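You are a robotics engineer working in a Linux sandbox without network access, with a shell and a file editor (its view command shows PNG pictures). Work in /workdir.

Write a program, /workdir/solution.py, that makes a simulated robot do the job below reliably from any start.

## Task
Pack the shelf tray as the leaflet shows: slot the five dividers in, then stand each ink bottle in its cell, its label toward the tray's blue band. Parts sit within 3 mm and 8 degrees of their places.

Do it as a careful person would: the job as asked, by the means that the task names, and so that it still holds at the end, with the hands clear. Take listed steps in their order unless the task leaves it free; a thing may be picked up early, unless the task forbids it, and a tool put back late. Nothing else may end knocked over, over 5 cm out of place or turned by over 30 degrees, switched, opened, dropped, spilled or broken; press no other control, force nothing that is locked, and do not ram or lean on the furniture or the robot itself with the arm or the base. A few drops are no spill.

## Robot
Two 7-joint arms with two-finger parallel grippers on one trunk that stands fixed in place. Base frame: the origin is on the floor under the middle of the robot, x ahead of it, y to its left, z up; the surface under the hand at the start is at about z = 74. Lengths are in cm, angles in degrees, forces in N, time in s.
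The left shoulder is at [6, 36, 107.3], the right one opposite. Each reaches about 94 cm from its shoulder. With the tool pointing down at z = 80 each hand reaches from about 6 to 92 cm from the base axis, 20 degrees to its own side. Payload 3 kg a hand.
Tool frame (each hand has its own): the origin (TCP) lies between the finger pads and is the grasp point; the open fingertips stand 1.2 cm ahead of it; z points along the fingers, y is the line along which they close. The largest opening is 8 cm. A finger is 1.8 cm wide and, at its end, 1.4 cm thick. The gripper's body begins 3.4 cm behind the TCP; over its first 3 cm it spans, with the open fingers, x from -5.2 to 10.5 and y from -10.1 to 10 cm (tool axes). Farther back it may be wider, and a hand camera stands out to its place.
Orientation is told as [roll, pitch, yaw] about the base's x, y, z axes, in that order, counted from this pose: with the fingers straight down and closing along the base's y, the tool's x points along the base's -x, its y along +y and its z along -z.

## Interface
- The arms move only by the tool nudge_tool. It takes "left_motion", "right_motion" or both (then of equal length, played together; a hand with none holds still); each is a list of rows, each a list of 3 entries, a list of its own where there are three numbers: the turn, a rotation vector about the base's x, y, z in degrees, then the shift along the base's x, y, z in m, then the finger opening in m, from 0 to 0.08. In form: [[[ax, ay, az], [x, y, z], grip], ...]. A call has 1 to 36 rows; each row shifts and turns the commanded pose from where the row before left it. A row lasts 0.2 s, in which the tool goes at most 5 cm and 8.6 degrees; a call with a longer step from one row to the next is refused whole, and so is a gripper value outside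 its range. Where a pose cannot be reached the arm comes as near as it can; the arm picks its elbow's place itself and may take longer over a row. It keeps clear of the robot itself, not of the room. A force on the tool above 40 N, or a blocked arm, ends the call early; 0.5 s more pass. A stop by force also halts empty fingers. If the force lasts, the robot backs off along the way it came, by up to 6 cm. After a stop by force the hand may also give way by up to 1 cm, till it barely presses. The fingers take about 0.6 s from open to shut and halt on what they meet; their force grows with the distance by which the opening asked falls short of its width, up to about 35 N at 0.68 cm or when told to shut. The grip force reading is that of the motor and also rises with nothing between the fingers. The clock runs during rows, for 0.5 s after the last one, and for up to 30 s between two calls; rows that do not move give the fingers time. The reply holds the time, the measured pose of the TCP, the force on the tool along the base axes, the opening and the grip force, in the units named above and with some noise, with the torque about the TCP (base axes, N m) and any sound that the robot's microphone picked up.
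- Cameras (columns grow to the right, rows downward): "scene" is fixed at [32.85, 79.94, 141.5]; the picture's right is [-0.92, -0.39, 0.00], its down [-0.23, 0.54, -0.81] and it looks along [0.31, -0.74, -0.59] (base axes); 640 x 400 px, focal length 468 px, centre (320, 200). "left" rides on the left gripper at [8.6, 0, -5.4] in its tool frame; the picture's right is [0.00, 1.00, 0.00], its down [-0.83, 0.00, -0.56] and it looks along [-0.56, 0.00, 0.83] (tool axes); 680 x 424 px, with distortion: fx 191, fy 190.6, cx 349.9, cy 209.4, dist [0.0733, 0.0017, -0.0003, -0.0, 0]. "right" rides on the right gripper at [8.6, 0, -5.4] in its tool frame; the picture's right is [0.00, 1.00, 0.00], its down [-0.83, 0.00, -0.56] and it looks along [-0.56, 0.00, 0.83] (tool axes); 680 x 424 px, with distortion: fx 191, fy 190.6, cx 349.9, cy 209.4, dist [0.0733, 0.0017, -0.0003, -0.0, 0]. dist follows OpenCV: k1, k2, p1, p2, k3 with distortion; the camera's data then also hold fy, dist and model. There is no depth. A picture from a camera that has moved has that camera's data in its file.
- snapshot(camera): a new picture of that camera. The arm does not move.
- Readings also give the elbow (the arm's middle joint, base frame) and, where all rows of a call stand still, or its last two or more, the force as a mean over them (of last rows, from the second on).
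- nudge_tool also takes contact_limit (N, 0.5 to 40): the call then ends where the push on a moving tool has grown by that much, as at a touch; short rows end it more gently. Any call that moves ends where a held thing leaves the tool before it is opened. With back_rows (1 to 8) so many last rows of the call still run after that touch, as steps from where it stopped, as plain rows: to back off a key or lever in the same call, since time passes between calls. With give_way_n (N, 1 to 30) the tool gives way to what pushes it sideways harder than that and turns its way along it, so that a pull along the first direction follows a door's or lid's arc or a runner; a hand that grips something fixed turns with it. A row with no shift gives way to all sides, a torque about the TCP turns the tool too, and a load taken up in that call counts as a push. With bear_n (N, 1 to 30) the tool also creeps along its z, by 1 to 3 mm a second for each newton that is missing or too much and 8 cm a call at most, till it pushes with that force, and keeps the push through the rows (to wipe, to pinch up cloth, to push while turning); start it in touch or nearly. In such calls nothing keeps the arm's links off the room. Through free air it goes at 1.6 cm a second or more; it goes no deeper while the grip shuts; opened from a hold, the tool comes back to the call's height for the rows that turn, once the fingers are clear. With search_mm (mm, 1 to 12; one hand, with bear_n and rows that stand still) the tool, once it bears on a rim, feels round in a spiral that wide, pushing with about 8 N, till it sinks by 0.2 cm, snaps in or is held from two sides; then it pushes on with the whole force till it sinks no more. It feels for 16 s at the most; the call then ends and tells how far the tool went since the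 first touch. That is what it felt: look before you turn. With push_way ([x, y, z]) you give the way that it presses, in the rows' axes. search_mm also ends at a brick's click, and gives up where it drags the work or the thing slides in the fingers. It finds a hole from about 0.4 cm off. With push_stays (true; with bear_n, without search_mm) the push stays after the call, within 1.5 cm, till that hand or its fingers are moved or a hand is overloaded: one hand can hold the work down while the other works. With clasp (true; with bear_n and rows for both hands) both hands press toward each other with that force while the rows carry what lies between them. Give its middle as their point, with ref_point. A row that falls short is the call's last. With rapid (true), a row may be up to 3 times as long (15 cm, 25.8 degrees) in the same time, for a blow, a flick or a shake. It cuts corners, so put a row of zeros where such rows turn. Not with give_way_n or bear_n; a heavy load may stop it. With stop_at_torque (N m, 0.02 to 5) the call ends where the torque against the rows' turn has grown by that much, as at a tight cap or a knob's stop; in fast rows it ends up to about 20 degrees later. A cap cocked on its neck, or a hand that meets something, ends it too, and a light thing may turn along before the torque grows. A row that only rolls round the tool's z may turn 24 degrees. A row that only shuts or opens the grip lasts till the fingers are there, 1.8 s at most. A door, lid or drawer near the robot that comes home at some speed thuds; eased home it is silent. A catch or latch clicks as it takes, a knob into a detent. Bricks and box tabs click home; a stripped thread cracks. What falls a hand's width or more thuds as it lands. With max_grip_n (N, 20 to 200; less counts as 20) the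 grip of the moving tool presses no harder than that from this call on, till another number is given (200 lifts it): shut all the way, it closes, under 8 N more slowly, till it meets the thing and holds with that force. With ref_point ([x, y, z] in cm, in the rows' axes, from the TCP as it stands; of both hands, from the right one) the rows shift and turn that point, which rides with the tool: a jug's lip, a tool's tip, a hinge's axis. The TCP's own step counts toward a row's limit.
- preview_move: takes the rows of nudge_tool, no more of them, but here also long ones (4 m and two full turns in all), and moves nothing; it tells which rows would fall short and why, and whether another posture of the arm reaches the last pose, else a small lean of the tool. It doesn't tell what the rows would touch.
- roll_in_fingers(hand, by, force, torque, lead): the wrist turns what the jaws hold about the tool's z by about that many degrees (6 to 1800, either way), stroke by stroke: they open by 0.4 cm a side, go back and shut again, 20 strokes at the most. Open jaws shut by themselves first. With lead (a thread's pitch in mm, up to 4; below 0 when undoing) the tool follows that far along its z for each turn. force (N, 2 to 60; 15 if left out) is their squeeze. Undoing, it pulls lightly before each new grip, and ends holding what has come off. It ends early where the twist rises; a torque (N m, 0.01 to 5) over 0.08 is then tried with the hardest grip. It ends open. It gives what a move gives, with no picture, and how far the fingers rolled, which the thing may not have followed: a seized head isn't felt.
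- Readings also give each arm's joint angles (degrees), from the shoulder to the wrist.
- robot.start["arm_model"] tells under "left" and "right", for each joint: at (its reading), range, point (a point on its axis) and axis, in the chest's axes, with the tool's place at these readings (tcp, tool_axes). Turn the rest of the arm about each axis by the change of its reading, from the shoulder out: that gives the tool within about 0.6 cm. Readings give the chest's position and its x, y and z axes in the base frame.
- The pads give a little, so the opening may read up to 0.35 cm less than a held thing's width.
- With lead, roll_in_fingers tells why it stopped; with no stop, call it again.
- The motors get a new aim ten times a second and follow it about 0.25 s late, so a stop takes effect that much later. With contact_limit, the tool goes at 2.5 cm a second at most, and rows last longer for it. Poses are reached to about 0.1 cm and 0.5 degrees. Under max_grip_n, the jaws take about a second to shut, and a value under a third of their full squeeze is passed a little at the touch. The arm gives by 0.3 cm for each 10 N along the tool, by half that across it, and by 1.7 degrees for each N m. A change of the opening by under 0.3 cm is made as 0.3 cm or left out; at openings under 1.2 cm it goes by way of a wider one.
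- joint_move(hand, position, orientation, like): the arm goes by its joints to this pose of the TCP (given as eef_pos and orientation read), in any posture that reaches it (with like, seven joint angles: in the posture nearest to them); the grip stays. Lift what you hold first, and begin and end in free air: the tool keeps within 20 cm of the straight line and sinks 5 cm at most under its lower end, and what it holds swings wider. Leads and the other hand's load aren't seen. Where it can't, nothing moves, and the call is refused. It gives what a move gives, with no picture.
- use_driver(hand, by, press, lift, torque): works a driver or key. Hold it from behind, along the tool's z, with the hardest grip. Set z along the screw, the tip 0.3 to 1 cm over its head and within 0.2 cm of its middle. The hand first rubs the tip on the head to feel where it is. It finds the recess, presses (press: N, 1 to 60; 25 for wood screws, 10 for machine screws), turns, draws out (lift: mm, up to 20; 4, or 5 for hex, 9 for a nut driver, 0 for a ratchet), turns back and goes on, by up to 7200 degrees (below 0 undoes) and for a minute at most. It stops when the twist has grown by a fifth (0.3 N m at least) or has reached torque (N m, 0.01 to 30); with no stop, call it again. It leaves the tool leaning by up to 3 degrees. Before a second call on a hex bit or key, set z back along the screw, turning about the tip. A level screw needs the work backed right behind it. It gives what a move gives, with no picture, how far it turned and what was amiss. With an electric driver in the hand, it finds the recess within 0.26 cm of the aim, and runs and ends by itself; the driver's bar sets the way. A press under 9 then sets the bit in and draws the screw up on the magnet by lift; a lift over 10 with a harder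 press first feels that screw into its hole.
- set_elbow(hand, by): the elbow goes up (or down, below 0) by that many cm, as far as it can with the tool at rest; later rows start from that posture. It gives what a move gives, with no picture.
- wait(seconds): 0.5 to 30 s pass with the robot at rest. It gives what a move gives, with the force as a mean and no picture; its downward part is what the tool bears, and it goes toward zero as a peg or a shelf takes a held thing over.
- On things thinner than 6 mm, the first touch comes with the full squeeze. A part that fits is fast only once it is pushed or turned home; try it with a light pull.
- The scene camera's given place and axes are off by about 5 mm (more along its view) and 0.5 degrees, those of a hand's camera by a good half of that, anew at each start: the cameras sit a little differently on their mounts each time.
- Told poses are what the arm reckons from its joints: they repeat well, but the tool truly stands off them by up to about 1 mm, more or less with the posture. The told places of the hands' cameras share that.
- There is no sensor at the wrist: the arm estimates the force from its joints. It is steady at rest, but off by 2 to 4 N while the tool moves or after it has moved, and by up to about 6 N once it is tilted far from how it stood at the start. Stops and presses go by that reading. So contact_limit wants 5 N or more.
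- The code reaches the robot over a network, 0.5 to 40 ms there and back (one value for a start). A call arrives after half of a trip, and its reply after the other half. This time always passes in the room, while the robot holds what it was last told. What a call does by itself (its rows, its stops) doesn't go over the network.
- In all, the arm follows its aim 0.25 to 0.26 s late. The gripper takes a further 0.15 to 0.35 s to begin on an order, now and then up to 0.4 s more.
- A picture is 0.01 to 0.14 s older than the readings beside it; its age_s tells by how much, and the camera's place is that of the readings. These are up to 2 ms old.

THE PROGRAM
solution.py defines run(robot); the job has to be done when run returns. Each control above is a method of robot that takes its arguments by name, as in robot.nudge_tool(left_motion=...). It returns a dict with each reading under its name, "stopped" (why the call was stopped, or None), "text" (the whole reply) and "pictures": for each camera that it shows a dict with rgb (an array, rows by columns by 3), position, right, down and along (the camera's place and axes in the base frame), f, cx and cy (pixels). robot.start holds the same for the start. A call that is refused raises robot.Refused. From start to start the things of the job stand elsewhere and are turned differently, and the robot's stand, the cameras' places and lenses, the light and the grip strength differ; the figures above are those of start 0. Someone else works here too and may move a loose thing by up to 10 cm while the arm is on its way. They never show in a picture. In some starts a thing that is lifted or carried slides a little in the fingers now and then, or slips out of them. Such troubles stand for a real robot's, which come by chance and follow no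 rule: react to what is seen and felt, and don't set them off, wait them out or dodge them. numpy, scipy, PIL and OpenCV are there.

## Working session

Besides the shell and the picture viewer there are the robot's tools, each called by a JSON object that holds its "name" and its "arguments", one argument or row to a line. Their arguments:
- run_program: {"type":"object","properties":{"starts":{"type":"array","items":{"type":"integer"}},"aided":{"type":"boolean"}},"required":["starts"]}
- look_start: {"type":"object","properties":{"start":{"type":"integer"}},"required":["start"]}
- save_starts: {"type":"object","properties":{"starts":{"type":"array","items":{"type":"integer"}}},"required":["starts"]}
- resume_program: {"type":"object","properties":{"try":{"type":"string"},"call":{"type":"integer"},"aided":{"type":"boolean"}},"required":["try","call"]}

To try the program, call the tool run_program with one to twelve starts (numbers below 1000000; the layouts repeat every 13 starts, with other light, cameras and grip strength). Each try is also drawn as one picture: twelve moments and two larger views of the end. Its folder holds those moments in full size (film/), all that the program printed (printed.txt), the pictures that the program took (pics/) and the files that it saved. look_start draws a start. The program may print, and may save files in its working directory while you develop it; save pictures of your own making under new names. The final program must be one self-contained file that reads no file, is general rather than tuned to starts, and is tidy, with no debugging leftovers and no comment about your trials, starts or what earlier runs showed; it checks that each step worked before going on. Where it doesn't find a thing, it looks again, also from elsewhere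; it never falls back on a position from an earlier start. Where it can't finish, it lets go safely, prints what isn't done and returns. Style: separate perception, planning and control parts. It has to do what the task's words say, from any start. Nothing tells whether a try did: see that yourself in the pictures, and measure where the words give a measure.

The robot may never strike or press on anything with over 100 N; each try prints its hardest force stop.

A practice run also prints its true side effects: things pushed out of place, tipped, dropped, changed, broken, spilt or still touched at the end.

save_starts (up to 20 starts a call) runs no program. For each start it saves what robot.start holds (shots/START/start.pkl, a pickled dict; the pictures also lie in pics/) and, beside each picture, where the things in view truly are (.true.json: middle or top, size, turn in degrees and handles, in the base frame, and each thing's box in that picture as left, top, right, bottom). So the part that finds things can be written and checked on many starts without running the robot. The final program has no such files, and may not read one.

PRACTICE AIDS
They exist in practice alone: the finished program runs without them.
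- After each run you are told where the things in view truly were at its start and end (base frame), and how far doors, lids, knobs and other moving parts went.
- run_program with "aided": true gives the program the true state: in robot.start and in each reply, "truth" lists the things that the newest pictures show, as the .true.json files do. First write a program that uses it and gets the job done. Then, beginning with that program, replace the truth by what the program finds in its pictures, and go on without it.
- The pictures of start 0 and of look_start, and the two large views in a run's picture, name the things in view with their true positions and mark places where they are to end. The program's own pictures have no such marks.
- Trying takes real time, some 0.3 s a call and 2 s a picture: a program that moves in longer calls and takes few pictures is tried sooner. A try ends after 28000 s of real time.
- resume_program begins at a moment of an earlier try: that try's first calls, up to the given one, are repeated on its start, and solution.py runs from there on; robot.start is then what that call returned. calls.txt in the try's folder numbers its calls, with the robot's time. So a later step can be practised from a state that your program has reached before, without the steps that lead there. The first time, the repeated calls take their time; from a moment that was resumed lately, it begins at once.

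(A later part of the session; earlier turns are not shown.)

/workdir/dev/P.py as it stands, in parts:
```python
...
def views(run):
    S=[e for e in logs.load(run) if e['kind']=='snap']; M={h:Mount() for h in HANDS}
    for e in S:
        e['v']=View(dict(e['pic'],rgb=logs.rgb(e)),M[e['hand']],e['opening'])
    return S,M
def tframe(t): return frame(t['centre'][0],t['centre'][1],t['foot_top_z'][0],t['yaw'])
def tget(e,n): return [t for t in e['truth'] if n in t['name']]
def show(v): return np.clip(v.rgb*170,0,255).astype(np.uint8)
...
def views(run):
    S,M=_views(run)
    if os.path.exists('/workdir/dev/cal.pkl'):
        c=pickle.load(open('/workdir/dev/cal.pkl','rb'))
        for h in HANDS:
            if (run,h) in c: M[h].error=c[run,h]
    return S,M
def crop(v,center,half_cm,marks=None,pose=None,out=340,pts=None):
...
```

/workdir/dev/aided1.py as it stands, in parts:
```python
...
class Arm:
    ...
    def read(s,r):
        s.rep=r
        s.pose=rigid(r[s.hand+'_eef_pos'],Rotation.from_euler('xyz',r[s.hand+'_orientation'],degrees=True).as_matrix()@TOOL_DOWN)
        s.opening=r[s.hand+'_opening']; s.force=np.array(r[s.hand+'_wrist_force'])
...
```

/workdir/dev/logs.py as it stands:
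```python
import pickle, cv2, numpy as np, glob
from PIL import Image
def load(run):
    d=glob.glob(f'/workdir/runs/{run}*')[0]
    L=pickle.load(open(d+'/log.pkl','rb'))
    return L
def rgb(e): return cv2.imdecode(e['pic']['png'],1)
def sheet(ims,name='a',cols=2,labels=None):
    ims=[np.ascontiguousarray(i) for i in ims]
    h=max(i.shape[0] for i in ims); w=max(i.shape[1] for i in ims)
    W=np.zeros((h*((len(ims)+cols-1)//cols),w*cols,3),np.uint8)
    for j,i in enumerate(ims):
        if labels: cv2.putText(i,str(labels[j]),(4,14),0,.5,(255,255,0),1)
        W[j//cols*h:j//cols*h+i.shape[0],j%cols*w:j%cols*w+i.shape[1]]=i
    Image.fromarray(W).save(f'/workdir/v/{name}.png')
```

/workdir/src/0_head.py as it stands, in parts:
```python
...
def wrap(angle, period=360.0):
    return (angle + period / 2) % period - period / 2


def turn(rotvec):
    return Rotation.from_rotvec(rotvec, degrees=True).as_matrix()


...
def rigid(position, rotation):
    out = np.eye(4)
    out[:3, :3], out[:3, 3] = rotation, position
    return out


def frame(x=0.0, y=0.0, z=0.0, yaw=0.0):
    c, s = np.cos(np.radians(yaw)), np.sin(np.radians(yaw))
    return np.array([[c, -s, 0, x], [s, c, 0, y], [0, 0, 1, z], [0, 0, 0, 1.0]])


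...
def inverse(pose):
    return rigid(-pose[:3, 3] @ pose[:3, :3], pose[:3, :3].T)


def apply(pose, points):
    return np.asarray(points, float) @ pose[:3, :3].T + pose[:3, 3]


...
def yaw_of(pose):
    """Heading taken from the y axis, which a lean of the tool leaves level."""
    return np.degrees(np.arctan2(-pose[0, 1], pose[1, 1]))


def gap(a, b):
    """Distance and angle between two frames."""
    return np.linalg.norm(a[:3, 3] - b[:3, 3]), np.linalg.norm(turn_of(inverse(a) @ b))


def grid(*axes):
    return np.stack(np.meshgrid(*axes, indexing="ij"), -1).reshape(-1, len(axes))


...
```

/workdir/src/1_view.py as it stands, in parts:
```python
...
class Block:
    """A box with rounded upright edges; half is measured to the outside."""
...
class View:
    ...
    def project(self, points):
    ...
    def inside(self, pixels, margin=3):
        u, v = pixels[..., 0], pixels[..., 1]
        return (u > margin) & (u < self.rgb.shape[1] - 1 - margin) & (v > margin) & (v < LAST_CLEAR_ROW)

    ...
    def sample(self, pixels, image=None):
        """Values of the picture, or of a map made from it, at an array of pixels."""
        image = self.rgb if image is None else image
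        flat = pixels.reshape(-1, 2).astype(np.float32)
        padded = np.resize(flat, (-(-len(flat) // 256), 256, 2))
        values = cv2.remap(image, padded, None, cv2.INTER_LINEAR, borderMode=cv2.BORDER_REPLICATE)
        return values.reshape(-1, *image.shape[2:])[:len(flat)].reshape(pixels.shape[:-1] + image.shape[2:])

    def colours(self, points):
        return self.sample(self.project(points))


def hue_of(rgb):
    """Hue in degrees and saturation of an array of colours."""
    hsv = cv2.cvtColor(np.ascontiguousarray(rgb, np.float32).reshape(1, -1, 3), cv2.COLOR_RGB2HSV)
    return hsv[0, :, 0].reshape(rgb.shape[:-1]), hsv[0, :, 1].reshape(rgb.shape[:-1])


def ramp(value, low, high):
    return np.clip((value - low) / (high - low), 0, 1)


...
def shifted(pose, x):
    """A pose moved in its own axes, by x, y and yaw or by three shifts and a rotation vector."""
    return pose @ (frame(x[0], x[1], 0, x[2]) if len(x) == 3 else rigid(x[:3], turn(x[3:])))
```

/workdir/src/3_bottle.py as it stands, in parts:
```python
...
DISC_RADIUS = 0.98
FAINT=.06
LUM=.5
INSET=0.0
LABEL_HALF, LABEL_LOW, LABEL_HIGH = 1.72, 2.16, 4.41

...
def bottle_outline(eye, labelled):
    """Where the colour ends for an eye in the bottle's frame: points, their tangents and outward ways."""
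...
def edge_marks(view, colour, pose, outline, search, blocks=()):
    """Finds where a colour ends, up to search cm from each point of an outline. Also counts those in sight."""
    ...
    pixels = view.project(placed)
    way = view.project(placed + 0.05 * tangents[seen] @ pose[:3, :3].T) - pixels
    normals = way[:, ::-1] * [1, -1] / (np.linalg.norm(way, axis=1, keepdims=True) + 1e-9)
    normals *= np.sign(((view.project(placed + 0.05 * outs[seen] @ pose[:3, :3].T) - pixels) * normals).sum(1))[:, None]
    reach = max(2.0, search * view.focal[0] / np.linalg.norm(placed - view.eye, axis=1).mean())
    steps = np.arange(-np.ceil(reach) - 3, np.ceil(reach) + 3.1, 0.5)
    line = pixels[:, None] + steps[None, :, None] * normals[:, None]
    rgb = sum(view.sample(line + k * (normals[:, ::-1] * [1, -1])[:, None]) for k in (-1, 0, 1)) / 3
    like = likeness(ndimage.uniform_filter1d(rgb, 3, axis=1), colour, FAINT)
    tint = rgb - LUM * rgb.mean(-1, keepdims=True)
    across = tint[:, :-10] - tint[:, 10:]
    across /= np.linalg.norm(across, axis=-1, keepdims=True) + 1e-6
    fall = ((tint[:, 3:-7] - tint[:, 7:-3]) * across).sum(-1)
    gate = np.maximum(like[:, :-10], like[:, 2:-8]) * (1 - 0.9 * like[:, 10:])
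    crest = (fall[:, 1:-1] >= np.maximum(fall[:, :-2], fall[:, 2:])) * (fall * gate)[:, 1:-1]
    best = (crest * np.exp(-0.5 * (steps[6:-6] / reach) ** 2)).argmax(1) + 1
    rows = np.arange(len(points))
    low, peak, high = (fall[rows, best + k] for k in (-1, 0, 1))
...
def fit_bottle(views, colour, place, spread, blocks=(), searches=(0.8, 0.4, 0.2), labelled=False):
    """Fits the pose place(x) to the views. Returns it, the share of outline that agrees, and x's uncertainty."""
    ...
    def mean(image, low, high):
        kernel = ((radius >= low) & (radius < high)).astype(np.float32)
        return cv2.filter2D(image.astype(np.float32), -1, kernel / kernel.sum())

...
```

```bash
cd /workdir && python - <<'E'
s=open('src/3_bottle.py').read()
s=s.replace("colour, FAINT)","colour, faint=0.06)").replace("LUM * rgb.mean","rgb.mean").replace("\nFAINT=.06\nLUM=.5\nINSET=0.0","\nEDGE_INSET = 0.7        # pixels by which a glossy thing's colour ends short of its outline").replace("+ INSET","+ EDGE_INSET")
open('src/3_bottle.py','w').write(s)
E
cd dev && cat > t9.py <<'E'
from P import *
import P,itertools
ims=[]
for run in ['005','006_start3','006_start4','006_start8','006_start12']:
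    S,M=views(run)
    for i,e in enumerate(S[:-1]):
        if e['tag']!='bot_shut' or e['opening']<2.5 or e['opening']>2.9 or S[i+1]['tag'] not in('bot_low','bot_over'): continue
        t=min(tget(e,e['name']),key=lambda t:gap(tframe(t),e['pose'])[0]); T=tframe(t); c=e['name'].split()[0]
        held=inverse(e['v'].tool)@T
        def slid(x): return rigid([x[0],0,x[1]],turn([0,x[2],0]))@held@frame(yaw=x[3])
        o=[]
        for f in (e,S[i+1]):
            v=f['v']; X=[]
            def place(x): X.append(x); return v.tool@slid(x)
            p,q,d=fit_bottle([v],c,place,(.15,.15,2,4),searches=(.5,.3,.15),labelled=True); o.append((X[-1].copy(),q,d))
        f=S[i+1]; t2=min(tget(f,e['name']),key=lambda t:gap(tframe(t),f['pose'])[0]); P0=f['v'].tool@held
        print(run[-2:],i,c[:3],'ref',o[0][0].round(2),'diff',(o[1][0]-o[0][0]).round(2),'q %.2f %.2f'%(o[0][1],o[1][1]),'sd',o[1][2].round(2),'true',(tframe(t2)-P0)[:3,3].round(1),round(wrap(t2['yaw']-yaw_of(P0)),1),t2['tilt'])
E
python t9.py
```

```text
05 36 red ref [-0.07 -0.01  0.56 -0.54] diff [ 0.   -0.    0.07 -1.23] q 0.93 0.93 sd [0.04 0.02 0.29 0.4 ] true [ 0. -0.  0.] -0.2 0
05 46 gre ref [-0.09 -0.04  0.46 -4.88] diff [-0.08  0.09 -0.28  0.13] q 0.91 0.44 sd [0.04 0.04 0.57 0.48] true [ 0.1 -0.1  0. ] 0.1 1
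05 51 blu ref [ 0.06 -0.07 -0.06  1.21] diff [ 0.04 -0.03  0.19 -0.63] q 0.97 0.90 sd [0.04 0.03 0.29 0.41] true [ 0.1 -0.1 -0. ] 0.0 1
t3 36 red ref [ 0.07 -0.07 -0.33  2.21] diff [ 0.08  0.02 -0.04  3.05] q 0.88 0.85 sd [0.02 0.02 0.2  0.28] true [-0.  -0.  -0.1] 4.2 0
t3 40 ora ref [-0.09 -0.03  0.85 -3.69] diff [ 0.07 -0.06 -0.01  1.19] q 0.57 0.46 sd [0.03 0.02 0.38 0.41] true [ 0.1 -0.1  0. ] 0.2 0
t3 44 gre ref [ 0.01  0.02 -0.53  1.36] diff [-0.02  0.01  1.03  0.01] q 0.74 0.96 sd [0.03 0.02 0.24 0.62] true [-0. -0.  0.] -0.3 0
t4 36 red ref [-0.   -0.01  0.4  -0.52] diff [ 0.04 -0.05 -0.23  0.83] q 0.90 0.90 sd [0.03 0.02 0.31 0.41] true [ 0.1 -0.   0. ] 0.2 0
t4 40 ora ref [-0.09 -0.08  0.75  0.23] diff [ 0.06 -0.   -0.41  1.03] q 0.83 0.69 sd [0.04 0.03 0.32 0.42] true [0.1 0.  0. ] 0.1 0
t4 44 gre ref [-0.03 -0.07  0.07  0.86] diff [-0.03  0.01 -1.09  0.04] q 0.93 0.59 sd [0.05 0.03 0.68 0.73] true [ 0.1  0.1 -0. ] 0.0 1
t4 48 blu ref [-0.13 -0.01  0.63 -3.5 ] diff [ 0.07 -0.06 -1.58 -1.12] q 0.89 0.75 sd [0.04 0.03 0.49 0.48] true [ 0. -0.  0.] 0.1 0
t4 52 pur ref [-0.05 -0.03  0.33 -3.56] diff [-0.    0.02  0.18  1.49] q 0.89 0.90 sd [0.05 0.03 0.35 0.55] true [-0.  0.  0.] 0.1 0
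t4 56 red ref [-0.05  0.06  1.2   1.68] diff [ 0.18 -0.25 -1.68 -1.32] q 0.38 0.90 sd [0.06 0.05 0.76 0.51] true [-0.  -0.1  0. ] -0.0 0
t4 60 red ref [-0.16  0.    1.62 -4.63] diff [ 0.17 -0.09 -0.89 -0.71] q 0.61 0.57 sd [0.04 0.03 0.37 0.42] true [ 0.  0. -0.] -0.2 1
t4 64 ora ref [ 0.11 -0.1   0.64  4.01] diff [-0.07  0.06 -0.39 -3.14] q 0.71 0.64 sd [0.04 0.02 0.27 0.67] true [-0.1  0.   0. ] 0.2 0
t4 68 gre ref [-0.   -0.08 -0.07  1.24] diff [-0.03  0.02 -0.55  2.38] q 0.90 0.83 sd [0.04 0.02 0.35 0.68] true [-0. -0.  0.] 0.0 0
t4 72 blu ref [ 0.16 -0.1  -0.68  0.42] diff [ 0.03 -0.   -0.08 -1.15] q 0.89 0.78 sd [0.03 0.02 0.25 0.39] true [ 0.1 -0.   0. ] -0.0 0
t4 76 pur ref [-0.37  0.28  2.79  3.73] diff [ 0.25 -0.23 -1.98 -5.02] q 0.62 0.59 sd [0.06 0.04 0.51 0.97] true [ 0.1  0.1 -0. ] 0.2 0
t8 36 red ref [-0.07 -0.03  0.35  0.14] diff [-0.    0.01  0.52 -1.12] q 0.79 0.86 sd [0.03 0.02 0.29 0.35] true [0.  0.  0.1] -0.1 1
t8 40 ora ref [-0.01 -0.03  0.01  1.82] diff [ 0.03 -0.02  0.3  -0.75] q 0.83 0.69 sd [0.03 0.02 0.29 0.36] true [ 0.  0. -0.] -0.2 0
t8 44 gre ref [-0.04 -0.04 -1.43 -2.34] diff [-0.05  0.16  1.65  0.63] q 0.75 0.71 sd [0.03 0.06 0.48 0.47] true [ 0.   0.1 -0. ] -0.0 0
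t8 48 gre ref [-0.15  0.1   1.   -3.37] diff [ 0.08 -0.08 -0.5  -0.46] q 0.76 0.62 sd [0.04 0.03 0.57 0.58] true [-0.1  0.1 -0. ] 0.2 0
t8 52 blu ref [-0.05 -0.01  0.35  0.29] diff [ 0.02  0.01 -0.01  0.12] q 0.79 0.86 sd [0.04 0.03 0.3  0.38] true [ 0. -0. -0.] 0.1 1
t8 56 pur ref [-0.   -0.08 -0.39 -1.59] diff [-0.01  0.01  0.67 -0.64] q 0.96 0.89 sd [0.04 0.03 0.35 0.44] true [-0.   0.1 -0. ] 0.1 0
t8 60 red ref [-0.08 -0.03  0.21  2.31] diff [ 0.02 -0.02  0.14  1.21] q 0.74 0.71 sd [0.03 0.02 0.23 0.3 ] true [-0.1  0.   0. ] 0.2 0
t8 64 ora ref [ 0.02 -0.11 -0.21 -0.81] diff [-0.01  0.   -0.01  0.82] q 0.83 0.58 sd [0.02 0.02 0.25 0.37] true [-0. -0. -0.] 0.1 0
t8 68 gre ref [-0.11  0.07 -0.2   0.13] diff [ 0.04 -0.04 -0.02  1.96] q 0.54 0.68 sd [0.03 0.05 0.37 0.44] true [0.1 0.  0. ] -0.0 1
t8 72 gre ref [ 0.12 -0.11 -0.16  0.79] diff [ 0.03 -0.03  0.03  0.21] q 0.89 0.58 sd [0.04 0.03 0.35 0.49] true [-0.  0.  0.] 0.9 0
t8 76 blu ref [ 0.11 -0.14 -0.52 -0.02] diff [ 0.08  0.39  0.52 -0.25] q 0.89 0.61 sd [0.03 0.02 0.29 0.43] true [ 0.   0.1 -0.4] 0.3 0
t8 80 pur ref [ 0.15 -0.08 -0.51  0.49] diff [ 0.02 -0.02  0.23 -0.47] q 0.89 0.78 sd [0.03 0.02 0.28 0.43] true [-0.   0.1 -0.1] 0.1 0
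12 36 red ref [ 0.07 -0.07  0.46 -2.88] diff [-0.09  0.08  0.8  -0.14] q 0.68 0.71 sd [0.04 0.02 0.3  0.36] true [ 0.   0.1 -0. ] 0.2 0
12 40 ora ref [ 0.04 -0.06 -0.03  1.75] diff [ 0.03 -0.02 -0.11  0.69] q 0.90 0.83 sd [0.03 0.02 0.24 0.34] true [ 0. -0. -0.] -0.2 1
12 44 gre ref [ 0.   -0.02  0.19  1.24] diff [-0.06  0.03 -1.   -1.56] q 0.97 0.66 sd [0.04 0.03 0.58 0.55] true [ 0.1 -0.   0. ] -0.1 0
12 48 blu ref [-0.09  0.05  0.76 -0.17] diff [ 0.04 -0.04 -0.37  0.3 ] q 0.79 0.86 sd [0.03 0.02 0.24 0.3 ] true [0.1 0.  0. ] 0.1 0
12 56 red ref [ 0.03 -0.03  0.36  1.2 ] diff [ 0.04 -0.02 -0.16 -1.1 ] q 0.86 0.83 sd [0.03 0.02 0.24 0.35] true [-0.1 -0.1  0. ] 0.1 0
12 60 ora ref [ 0.11 -0.11 -0.39 -0.45] diff [-0.01  0.01  0.19  0.13] q 1.00 0.69 sd [0.03 0.02 0.32 0.51] true [ 0.  0. -0.] -0.0 0
12 64 gre ref [ 0.08 -0.1  -0.42  1.12] diff [-0.18  0.08 -3.16  4.56] q 0.93 0.59 sd [0.05 0.03 0.42 1.56] true [-0. -0. -0.] -0.1 0
12 68 blu ref [ 0.1  -0.1  -0.52 -0.54] diff [ 0.02 -0.   -0.02  1.11] q 0.91 0.69 sd [0.02 0.02 0.24 0.46] true [-0.1  0.   0. ] 0.0 0
12 72 pur ref [ 0.11 -0.1  -0.07 -0.92] diff [-0.    0.   -0.24 -0.69] q 1.00 0.61 sd [0.05 0.03 0.39 1.09] true [ 0.1 -0.  -0.1] -0.1 0
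```

```bash
cd /workdir/dev && cat > t7.py <<'E'
from P import *
ims=[]
for run,I in [('005',[46]),('006_start3',[40]),('006_start4',[48,52,60,64,76,77]),('006_start8',[48]),('006_start12',[36,64,65])]:
    S,M=views(run)
    for i in I:
        e=S[i]
        v=e['v']; t=min([t for t in tget(e,e['name'])],key=lambda t:gap(tframe(t),e['pose'])[0]); T=tframe(t); c=e['name'].split()[0]
        m,n=edge_marks(v,c,T,bottle_outline(apply(inverse(T),v.eye),True),.3,[Block(T @ frame(z=6.7), (1.3, 1.3, 1.0))])
        ims.append(crop(v,apply(T,[0,0,4.5]),4.2,m,T))
logs.sheet(ims,'a',4)
E
python t7.py
```

```text
(no output)
```

View /workdir/v/a.png

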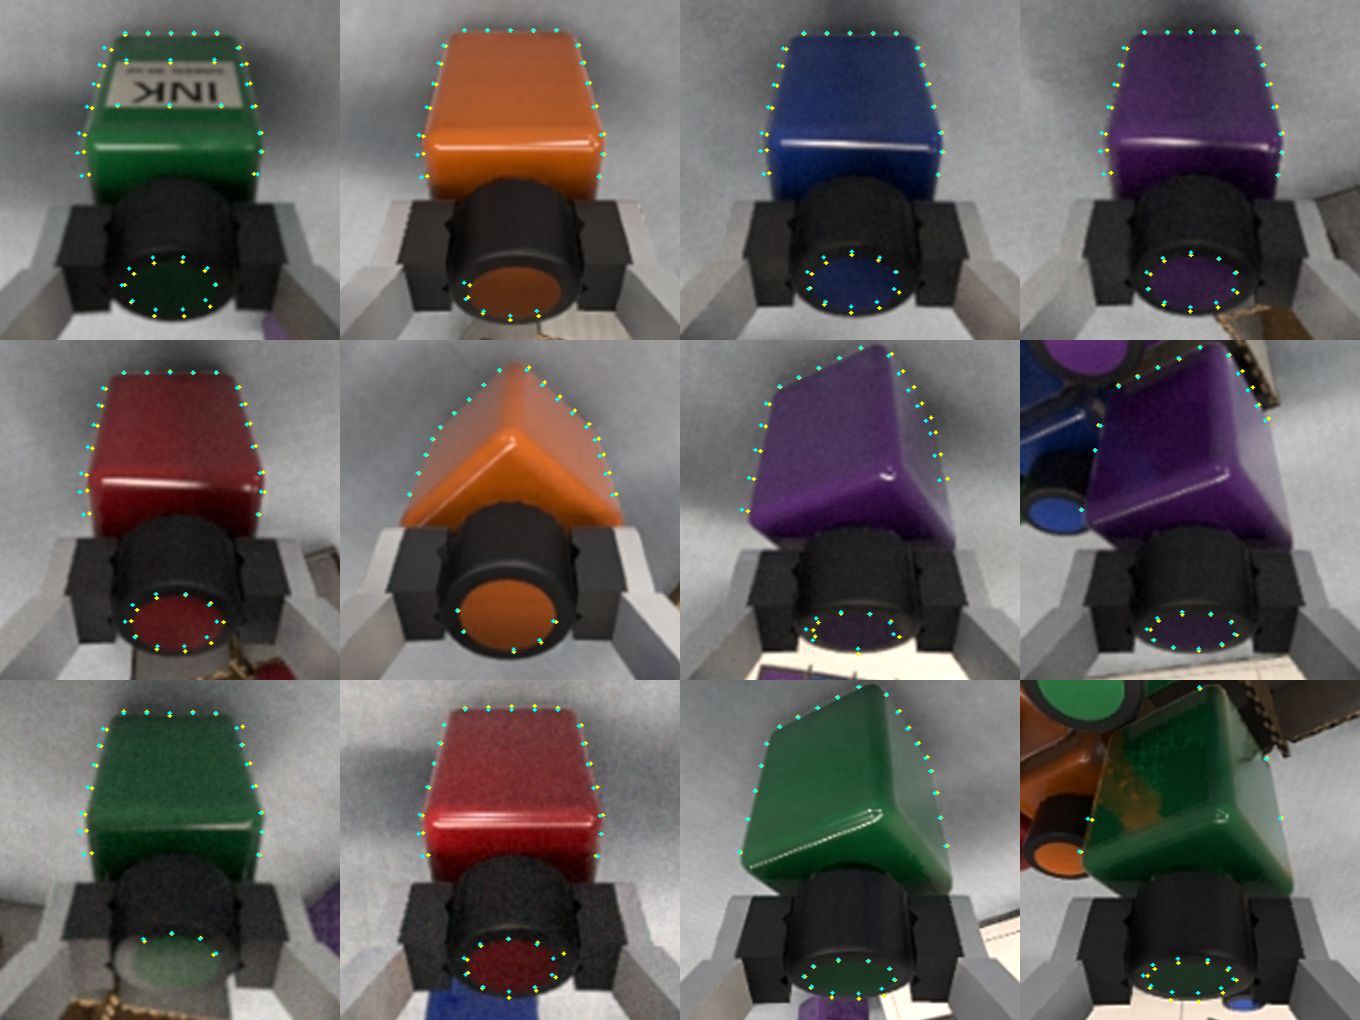

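```bash
cd /workdir/dev && cat > t9.py <<'E'
from P import *
import P,itertools
D=[]
for run in ['005','006_start3','006_start4','006_start8','006_start12']:
    S,M=views(run)
    for i,e in enumerate(S[:-1]):
        if e['tag']!='bot_shut' or e['opening']<2.5 or e['opening']>2.9 or S[i+1]['tag'] not in('bot_low','bot_over'): continue
        t=min(tget(e,e['name']),key=lambda t:gap(tframe(t),e['pose'])[0]); T=tframe(t); c=e['name'].split()[0]
        f=S[i+1]; t2=min(tget(f,e['name']),key=lambda t:gap(tframe(t),f['pose'])[0])
        D.append((run,i,c,T,S[i-1]['v'],e['v'],f['v'],tframe(t2)))
    del S
for inset in (.7,.9,1.1):
  P.EDGE_INSET=inset; R=[]
  for run,i,c,T,vh,vs,vl,T2 in D:
        T0,q,d=fit_bottle([vs],c,lambda x:shifted(T,x),(.3,.3,3),searches=(.3,.2,.15),labelled=True)
        held=inverse(vs.tool)@T0
        def slid(x): return rigid([x[0],x[4],x[1]],turn([0,x[2],0]))@held@frame(yaw=x[3])
        o=[]
        for v in (vs,vl):
            X=[]
            def place(x): X.append(x); return v.tool@slid(x)
            p,q,d=fit_bottle([v],c,place,(.15,.15,2,4,.03),searches=(.5,.3,.15),labelled=True); o.append((X[-1].copy(),q,d,inverse(v.tool)@p))
        P0=vl.tool@inverse(vs.tool)@T
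        foot=(o[1][3]-o[0][3])[:3,3]
        R.append([wrap(yaw_of(T0)-yaw_of(T)),*o[0][0][:4],*(o[1][0]-o[0][0])[:3],(o[1][0]-o[0][0])[3]-wrap(yaw_of(T2)-yaw_of(P0)),foot[0],o[1][1]])
  R=np.array(R); print(inset,'mean',R.mean(0).round(2),'\n    sd  ',R.std(0).round(2),'\n    max ',abs(R).max(0).round(2)); k=R[:,-1]>.75; print('   clean',k.sum(),R[k].std(0).round(2))
E
python t9.py
```

```text
0.7 mean [ 0.32  0.03 -0.05  0.08  0.   -0.    0.02  0.01  0.16 -0.    0.78] 
    sd   [1.01 0.06 0.06 0.5  0.34 0.06 0.09 0.78 1.7  0.1  0.12] 
    max  [3.55 0.14 0.14 1.18 1.   0.19 0.43 2.98 9.07 0.36 1.  ]
   clean 21 [1.16 0.05 0.05 0.49 0.36 0.05 0.08 0.77 0.96 0.06 0.06]
0.9 mean [ 0.26  0.06 -0.08 -0.06  0.07  0.    0.02 -0.07  0.17 -0.01  0.77] 
    sd   [0.96 0.07 0.07 0.54 0.36 0.06 0.09 0.78 1.74 0.1  0.13] 
    max  [3.49 0.17 0.18 1.26 1.04 0.18 0.42 2.02 9.18 0.4  1.  ]
   clean 21 [1.06 0.05 0.06 0.53 0.33 0.05 0.06 0.68 0.95 0.05 0.07]
1.1 mean [ 0.22  0.08 -0.1  -0.26  0.05  0.    0.02 -0.04  0.2  -0.    0.76] 
    sd   [0.94 0.07 0.07 0.48 0.46 0.07 0.1  0.75 1.68 0.1  0.12] 
    max  [3.29 0.21 0.2  1.21 1.71 0.25 0.42 2.12 8.51 0.4  1.  ]
   clean 22 [1.04 0.06 0.07 0.44 0.5  0.06 0.08 0.76 1.06 0.07 0.07]
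```

```bash
cd /workdir/dev && python -c "
from P import *
S,M=views('006_start8')
print(set(t['name'] for e in S for t in e['truth']))
J=[15,16,17,18,19,20,21,22]
logs.sheet([show(S[i]['v']) for i in J],'a',2,[S[i]['tag'] for i in J])
"
```

```text
{'orange ink bottle', 'blue ink bottle', 'short divider', 'red ink bottle', 'shelf tray', 'purple ink bottle', 'long divider', 'green ink bottle'}
```

View /workdir/v/a.png

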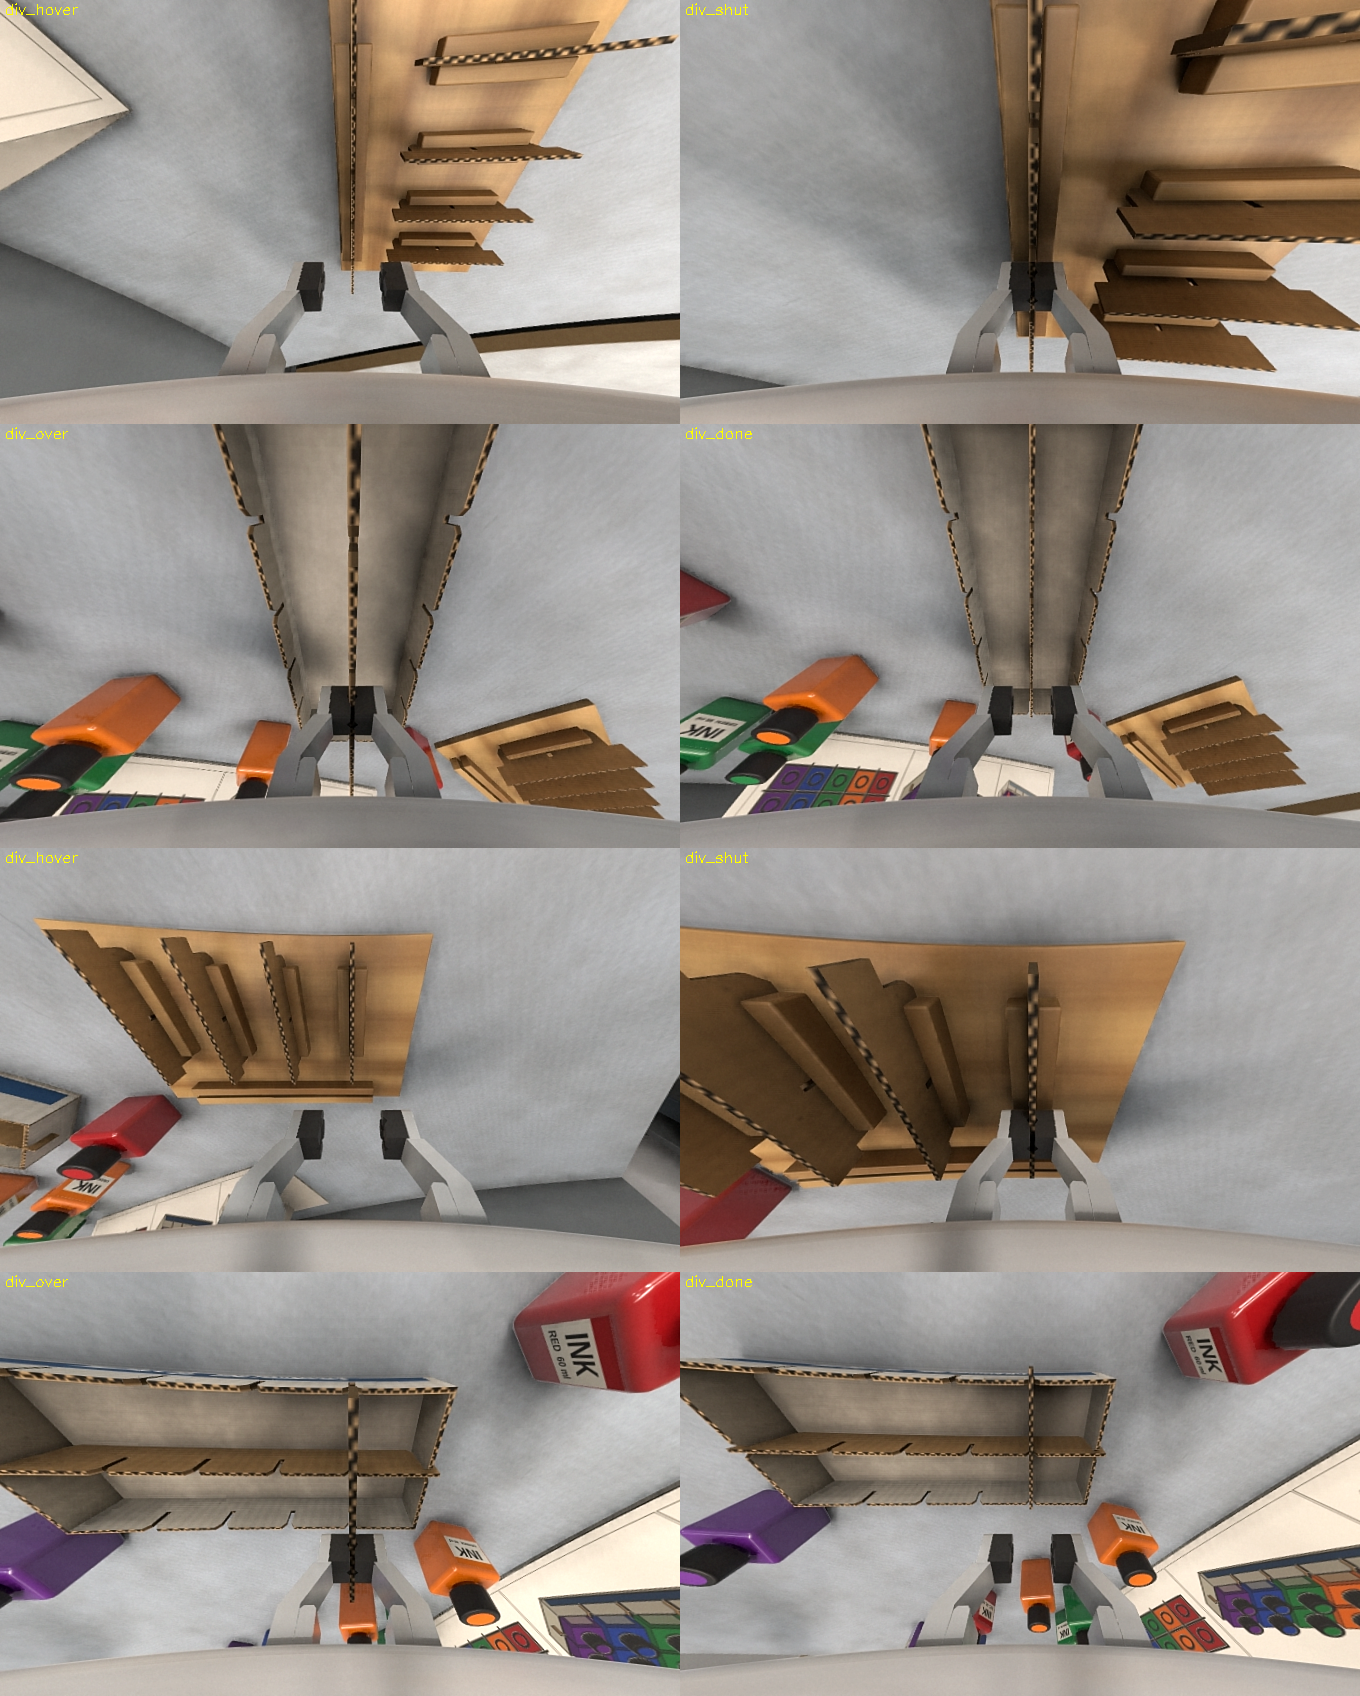

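```bash
cd /workdir/dev && cat > t10.py <<'E'
from P import *
STEP=.2
xs,ys=np.arange(28,108,STEP),np.arange(-62,66,STEP)
def top_view(views,z,feature):
    plane=grid(xs,ys,[z]).reshape(len(xs),len(ys),3); tot=0; wsum=1e-4
    for v in views:
        px=v.project(plane); d=np.linalg.norm(plane-v.eye,axis=-1)
        w=v.inside(px)*((v.eye[2]-z)/d)*(25/np.maximum(d,25))**2*((v.eye[2]-z)/d>.35)
        w=w*~((px[...,1]>250)&(np.abs(px[...,0]-350)>60)&(np.abs(px[...,0]-350)<120+(px[...,1]-270)*1.1))
        f=feature(v.sample(px)); tot=tot+f*w; wsum=wsum+w
    return tot/wsum,wsum
def ridge(rgb):
    b=np.log(cv2.GaussianBlur(rgb[...,2],(0,0),.6)+.05)
    th=cv2.morphologyEx(b,cv2.MORPH_BLACKHAT,np.ones((5,5)))
    return np.clip(th,0,.4)*ramp((rgb[...,0]-rgb[...,2])/(rgb[...,0]+.05),.05,.25)/.4
def brown(rgb):
    h,s=hue_of(rgb); return ramp(abs(h-32),12,7)*ramp(s,.3,.42)
ims=[]
for run in ['005','006_start3','006_start4','006_start8','006_start12']:
    S,M=views(run)
    for m in M.values(): m.error=np.eye(4)
    V=[e['v'] for e in S[:15] if e['tag'] in('start','survey')]
    a,w=top_view(V,78,ridge); b,_=top_view(V,74.8,brown)
    im=np.dstack([b*.6,np.clip(a*1.5,0,1),(w<.05)*.5])[::-1,::-1]
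    ims.append((im*255).astype(np.uint8))
logs.sheet(ims,'a',2)
E
python t10.py
```

```text
(no output)
```

View /workdir/v/a.png

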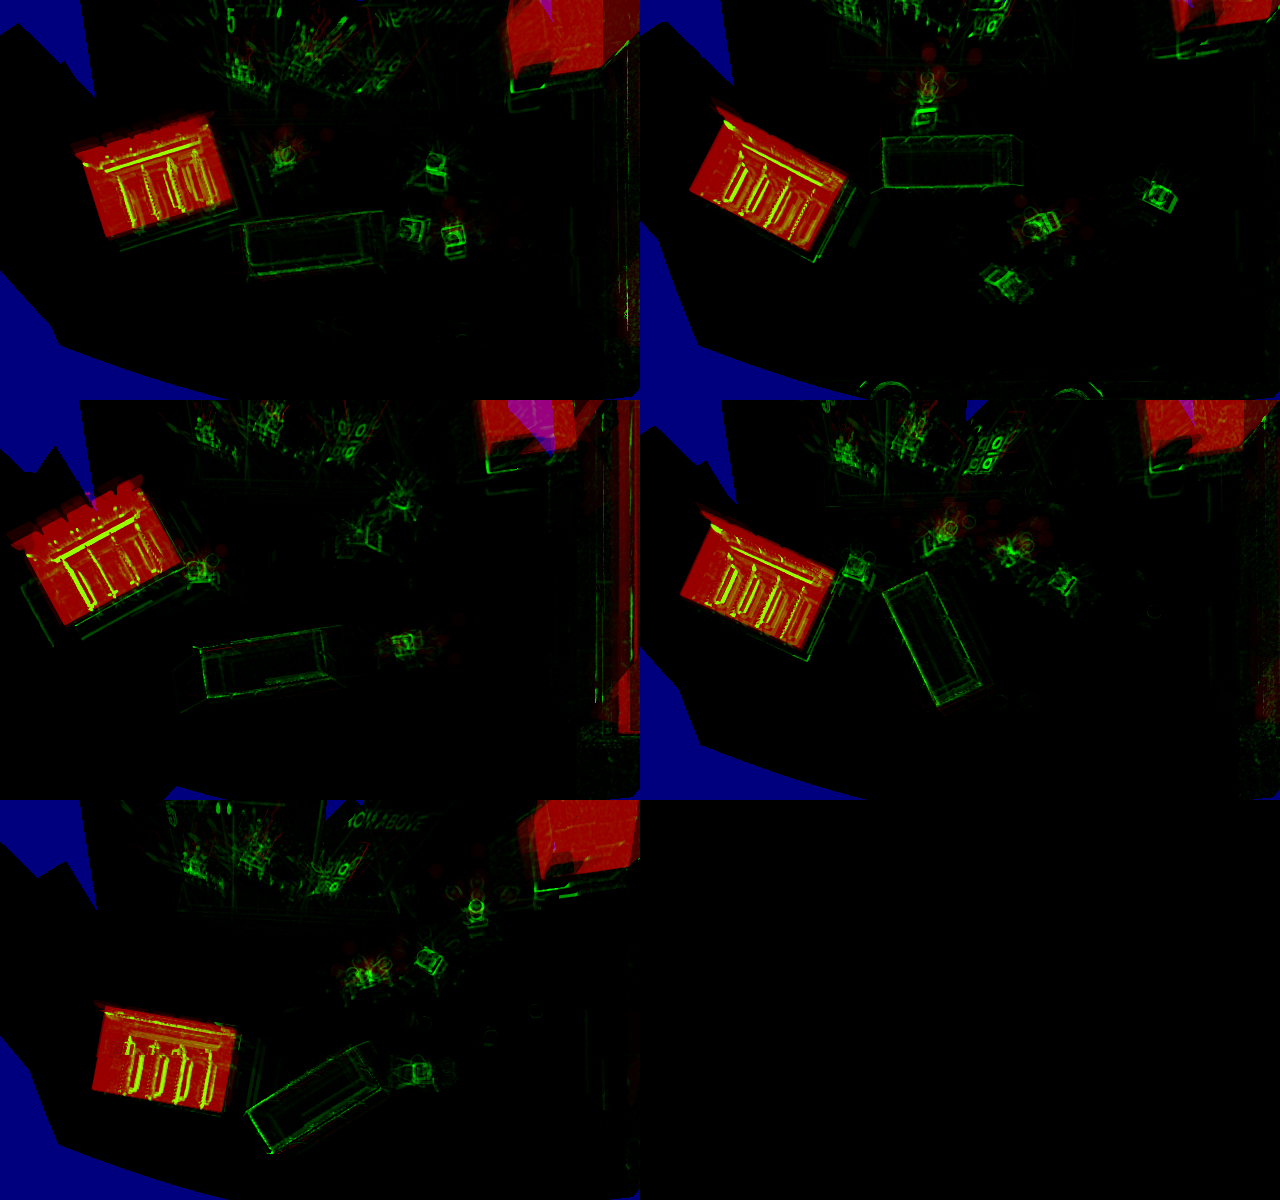

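```bash
cd /workdir/dev && cat > t11.py <<'E'
from P import *
ims=[]
S,M=views('006_start8')
L=tframe(tget(S[15],'long')[0])
def rect(v,T,x0,x1,y0,y1,z,k=20):
    g=grid(np.arange(y1,y0,-1/k),np.arange(x0,x1,1/k),[z]).reshape(int((y1-y0)*k),-1,3)[...,[1,0,2]]
    im=np.clip(v.colours(apply(T,g))*170,0,255).astype(np.uint8)
    for x in range(x0,x1,2): cv2.line(im,((x-x0)*k,0),((x-x0)*k,8),(255,255,0)); cv2.putText(im,str(x),((x-x0)*k,20),0,.35,(255,255,0))
    for y in range(y0,y1,2): cv2.line(im,(0,(y1-y)*k),(8,(y1-y)*k),(255,255,0)); cv2.putText(im,str(y),(10,(y1-y)*k),0,.35,(255,255,0))
    return im
for i in (19,31): ims.append(rect(S[i]['v'],L,-16,16,-20,6,0))
print([ (apply(inverse(L),tframe(t)[:3,3]).round(2),t['yaw']-yaw_of(L)) for t in tget(S[15],'short')])
for i in (11,4): ims.append(rect(S[i]['v'],frame(100,0,74,-90),-32,32,-26,26,0,10))
logs.sheet(ims,'a',2)
E
python t11.py
```

```text
[(array([-7.59, -9.51,  0.  ]), np.float64(90.00000000000001)), (array([-2.09, -9.58,  0.  ]), np.float64(90.00000000000001)), (array([ 3.47, -9.51,  0.  ]), np.float64(90.00000000000001)), (array([ 8.97, -9.58,  0.  ]), np.float64(90.00000000000001))]
```

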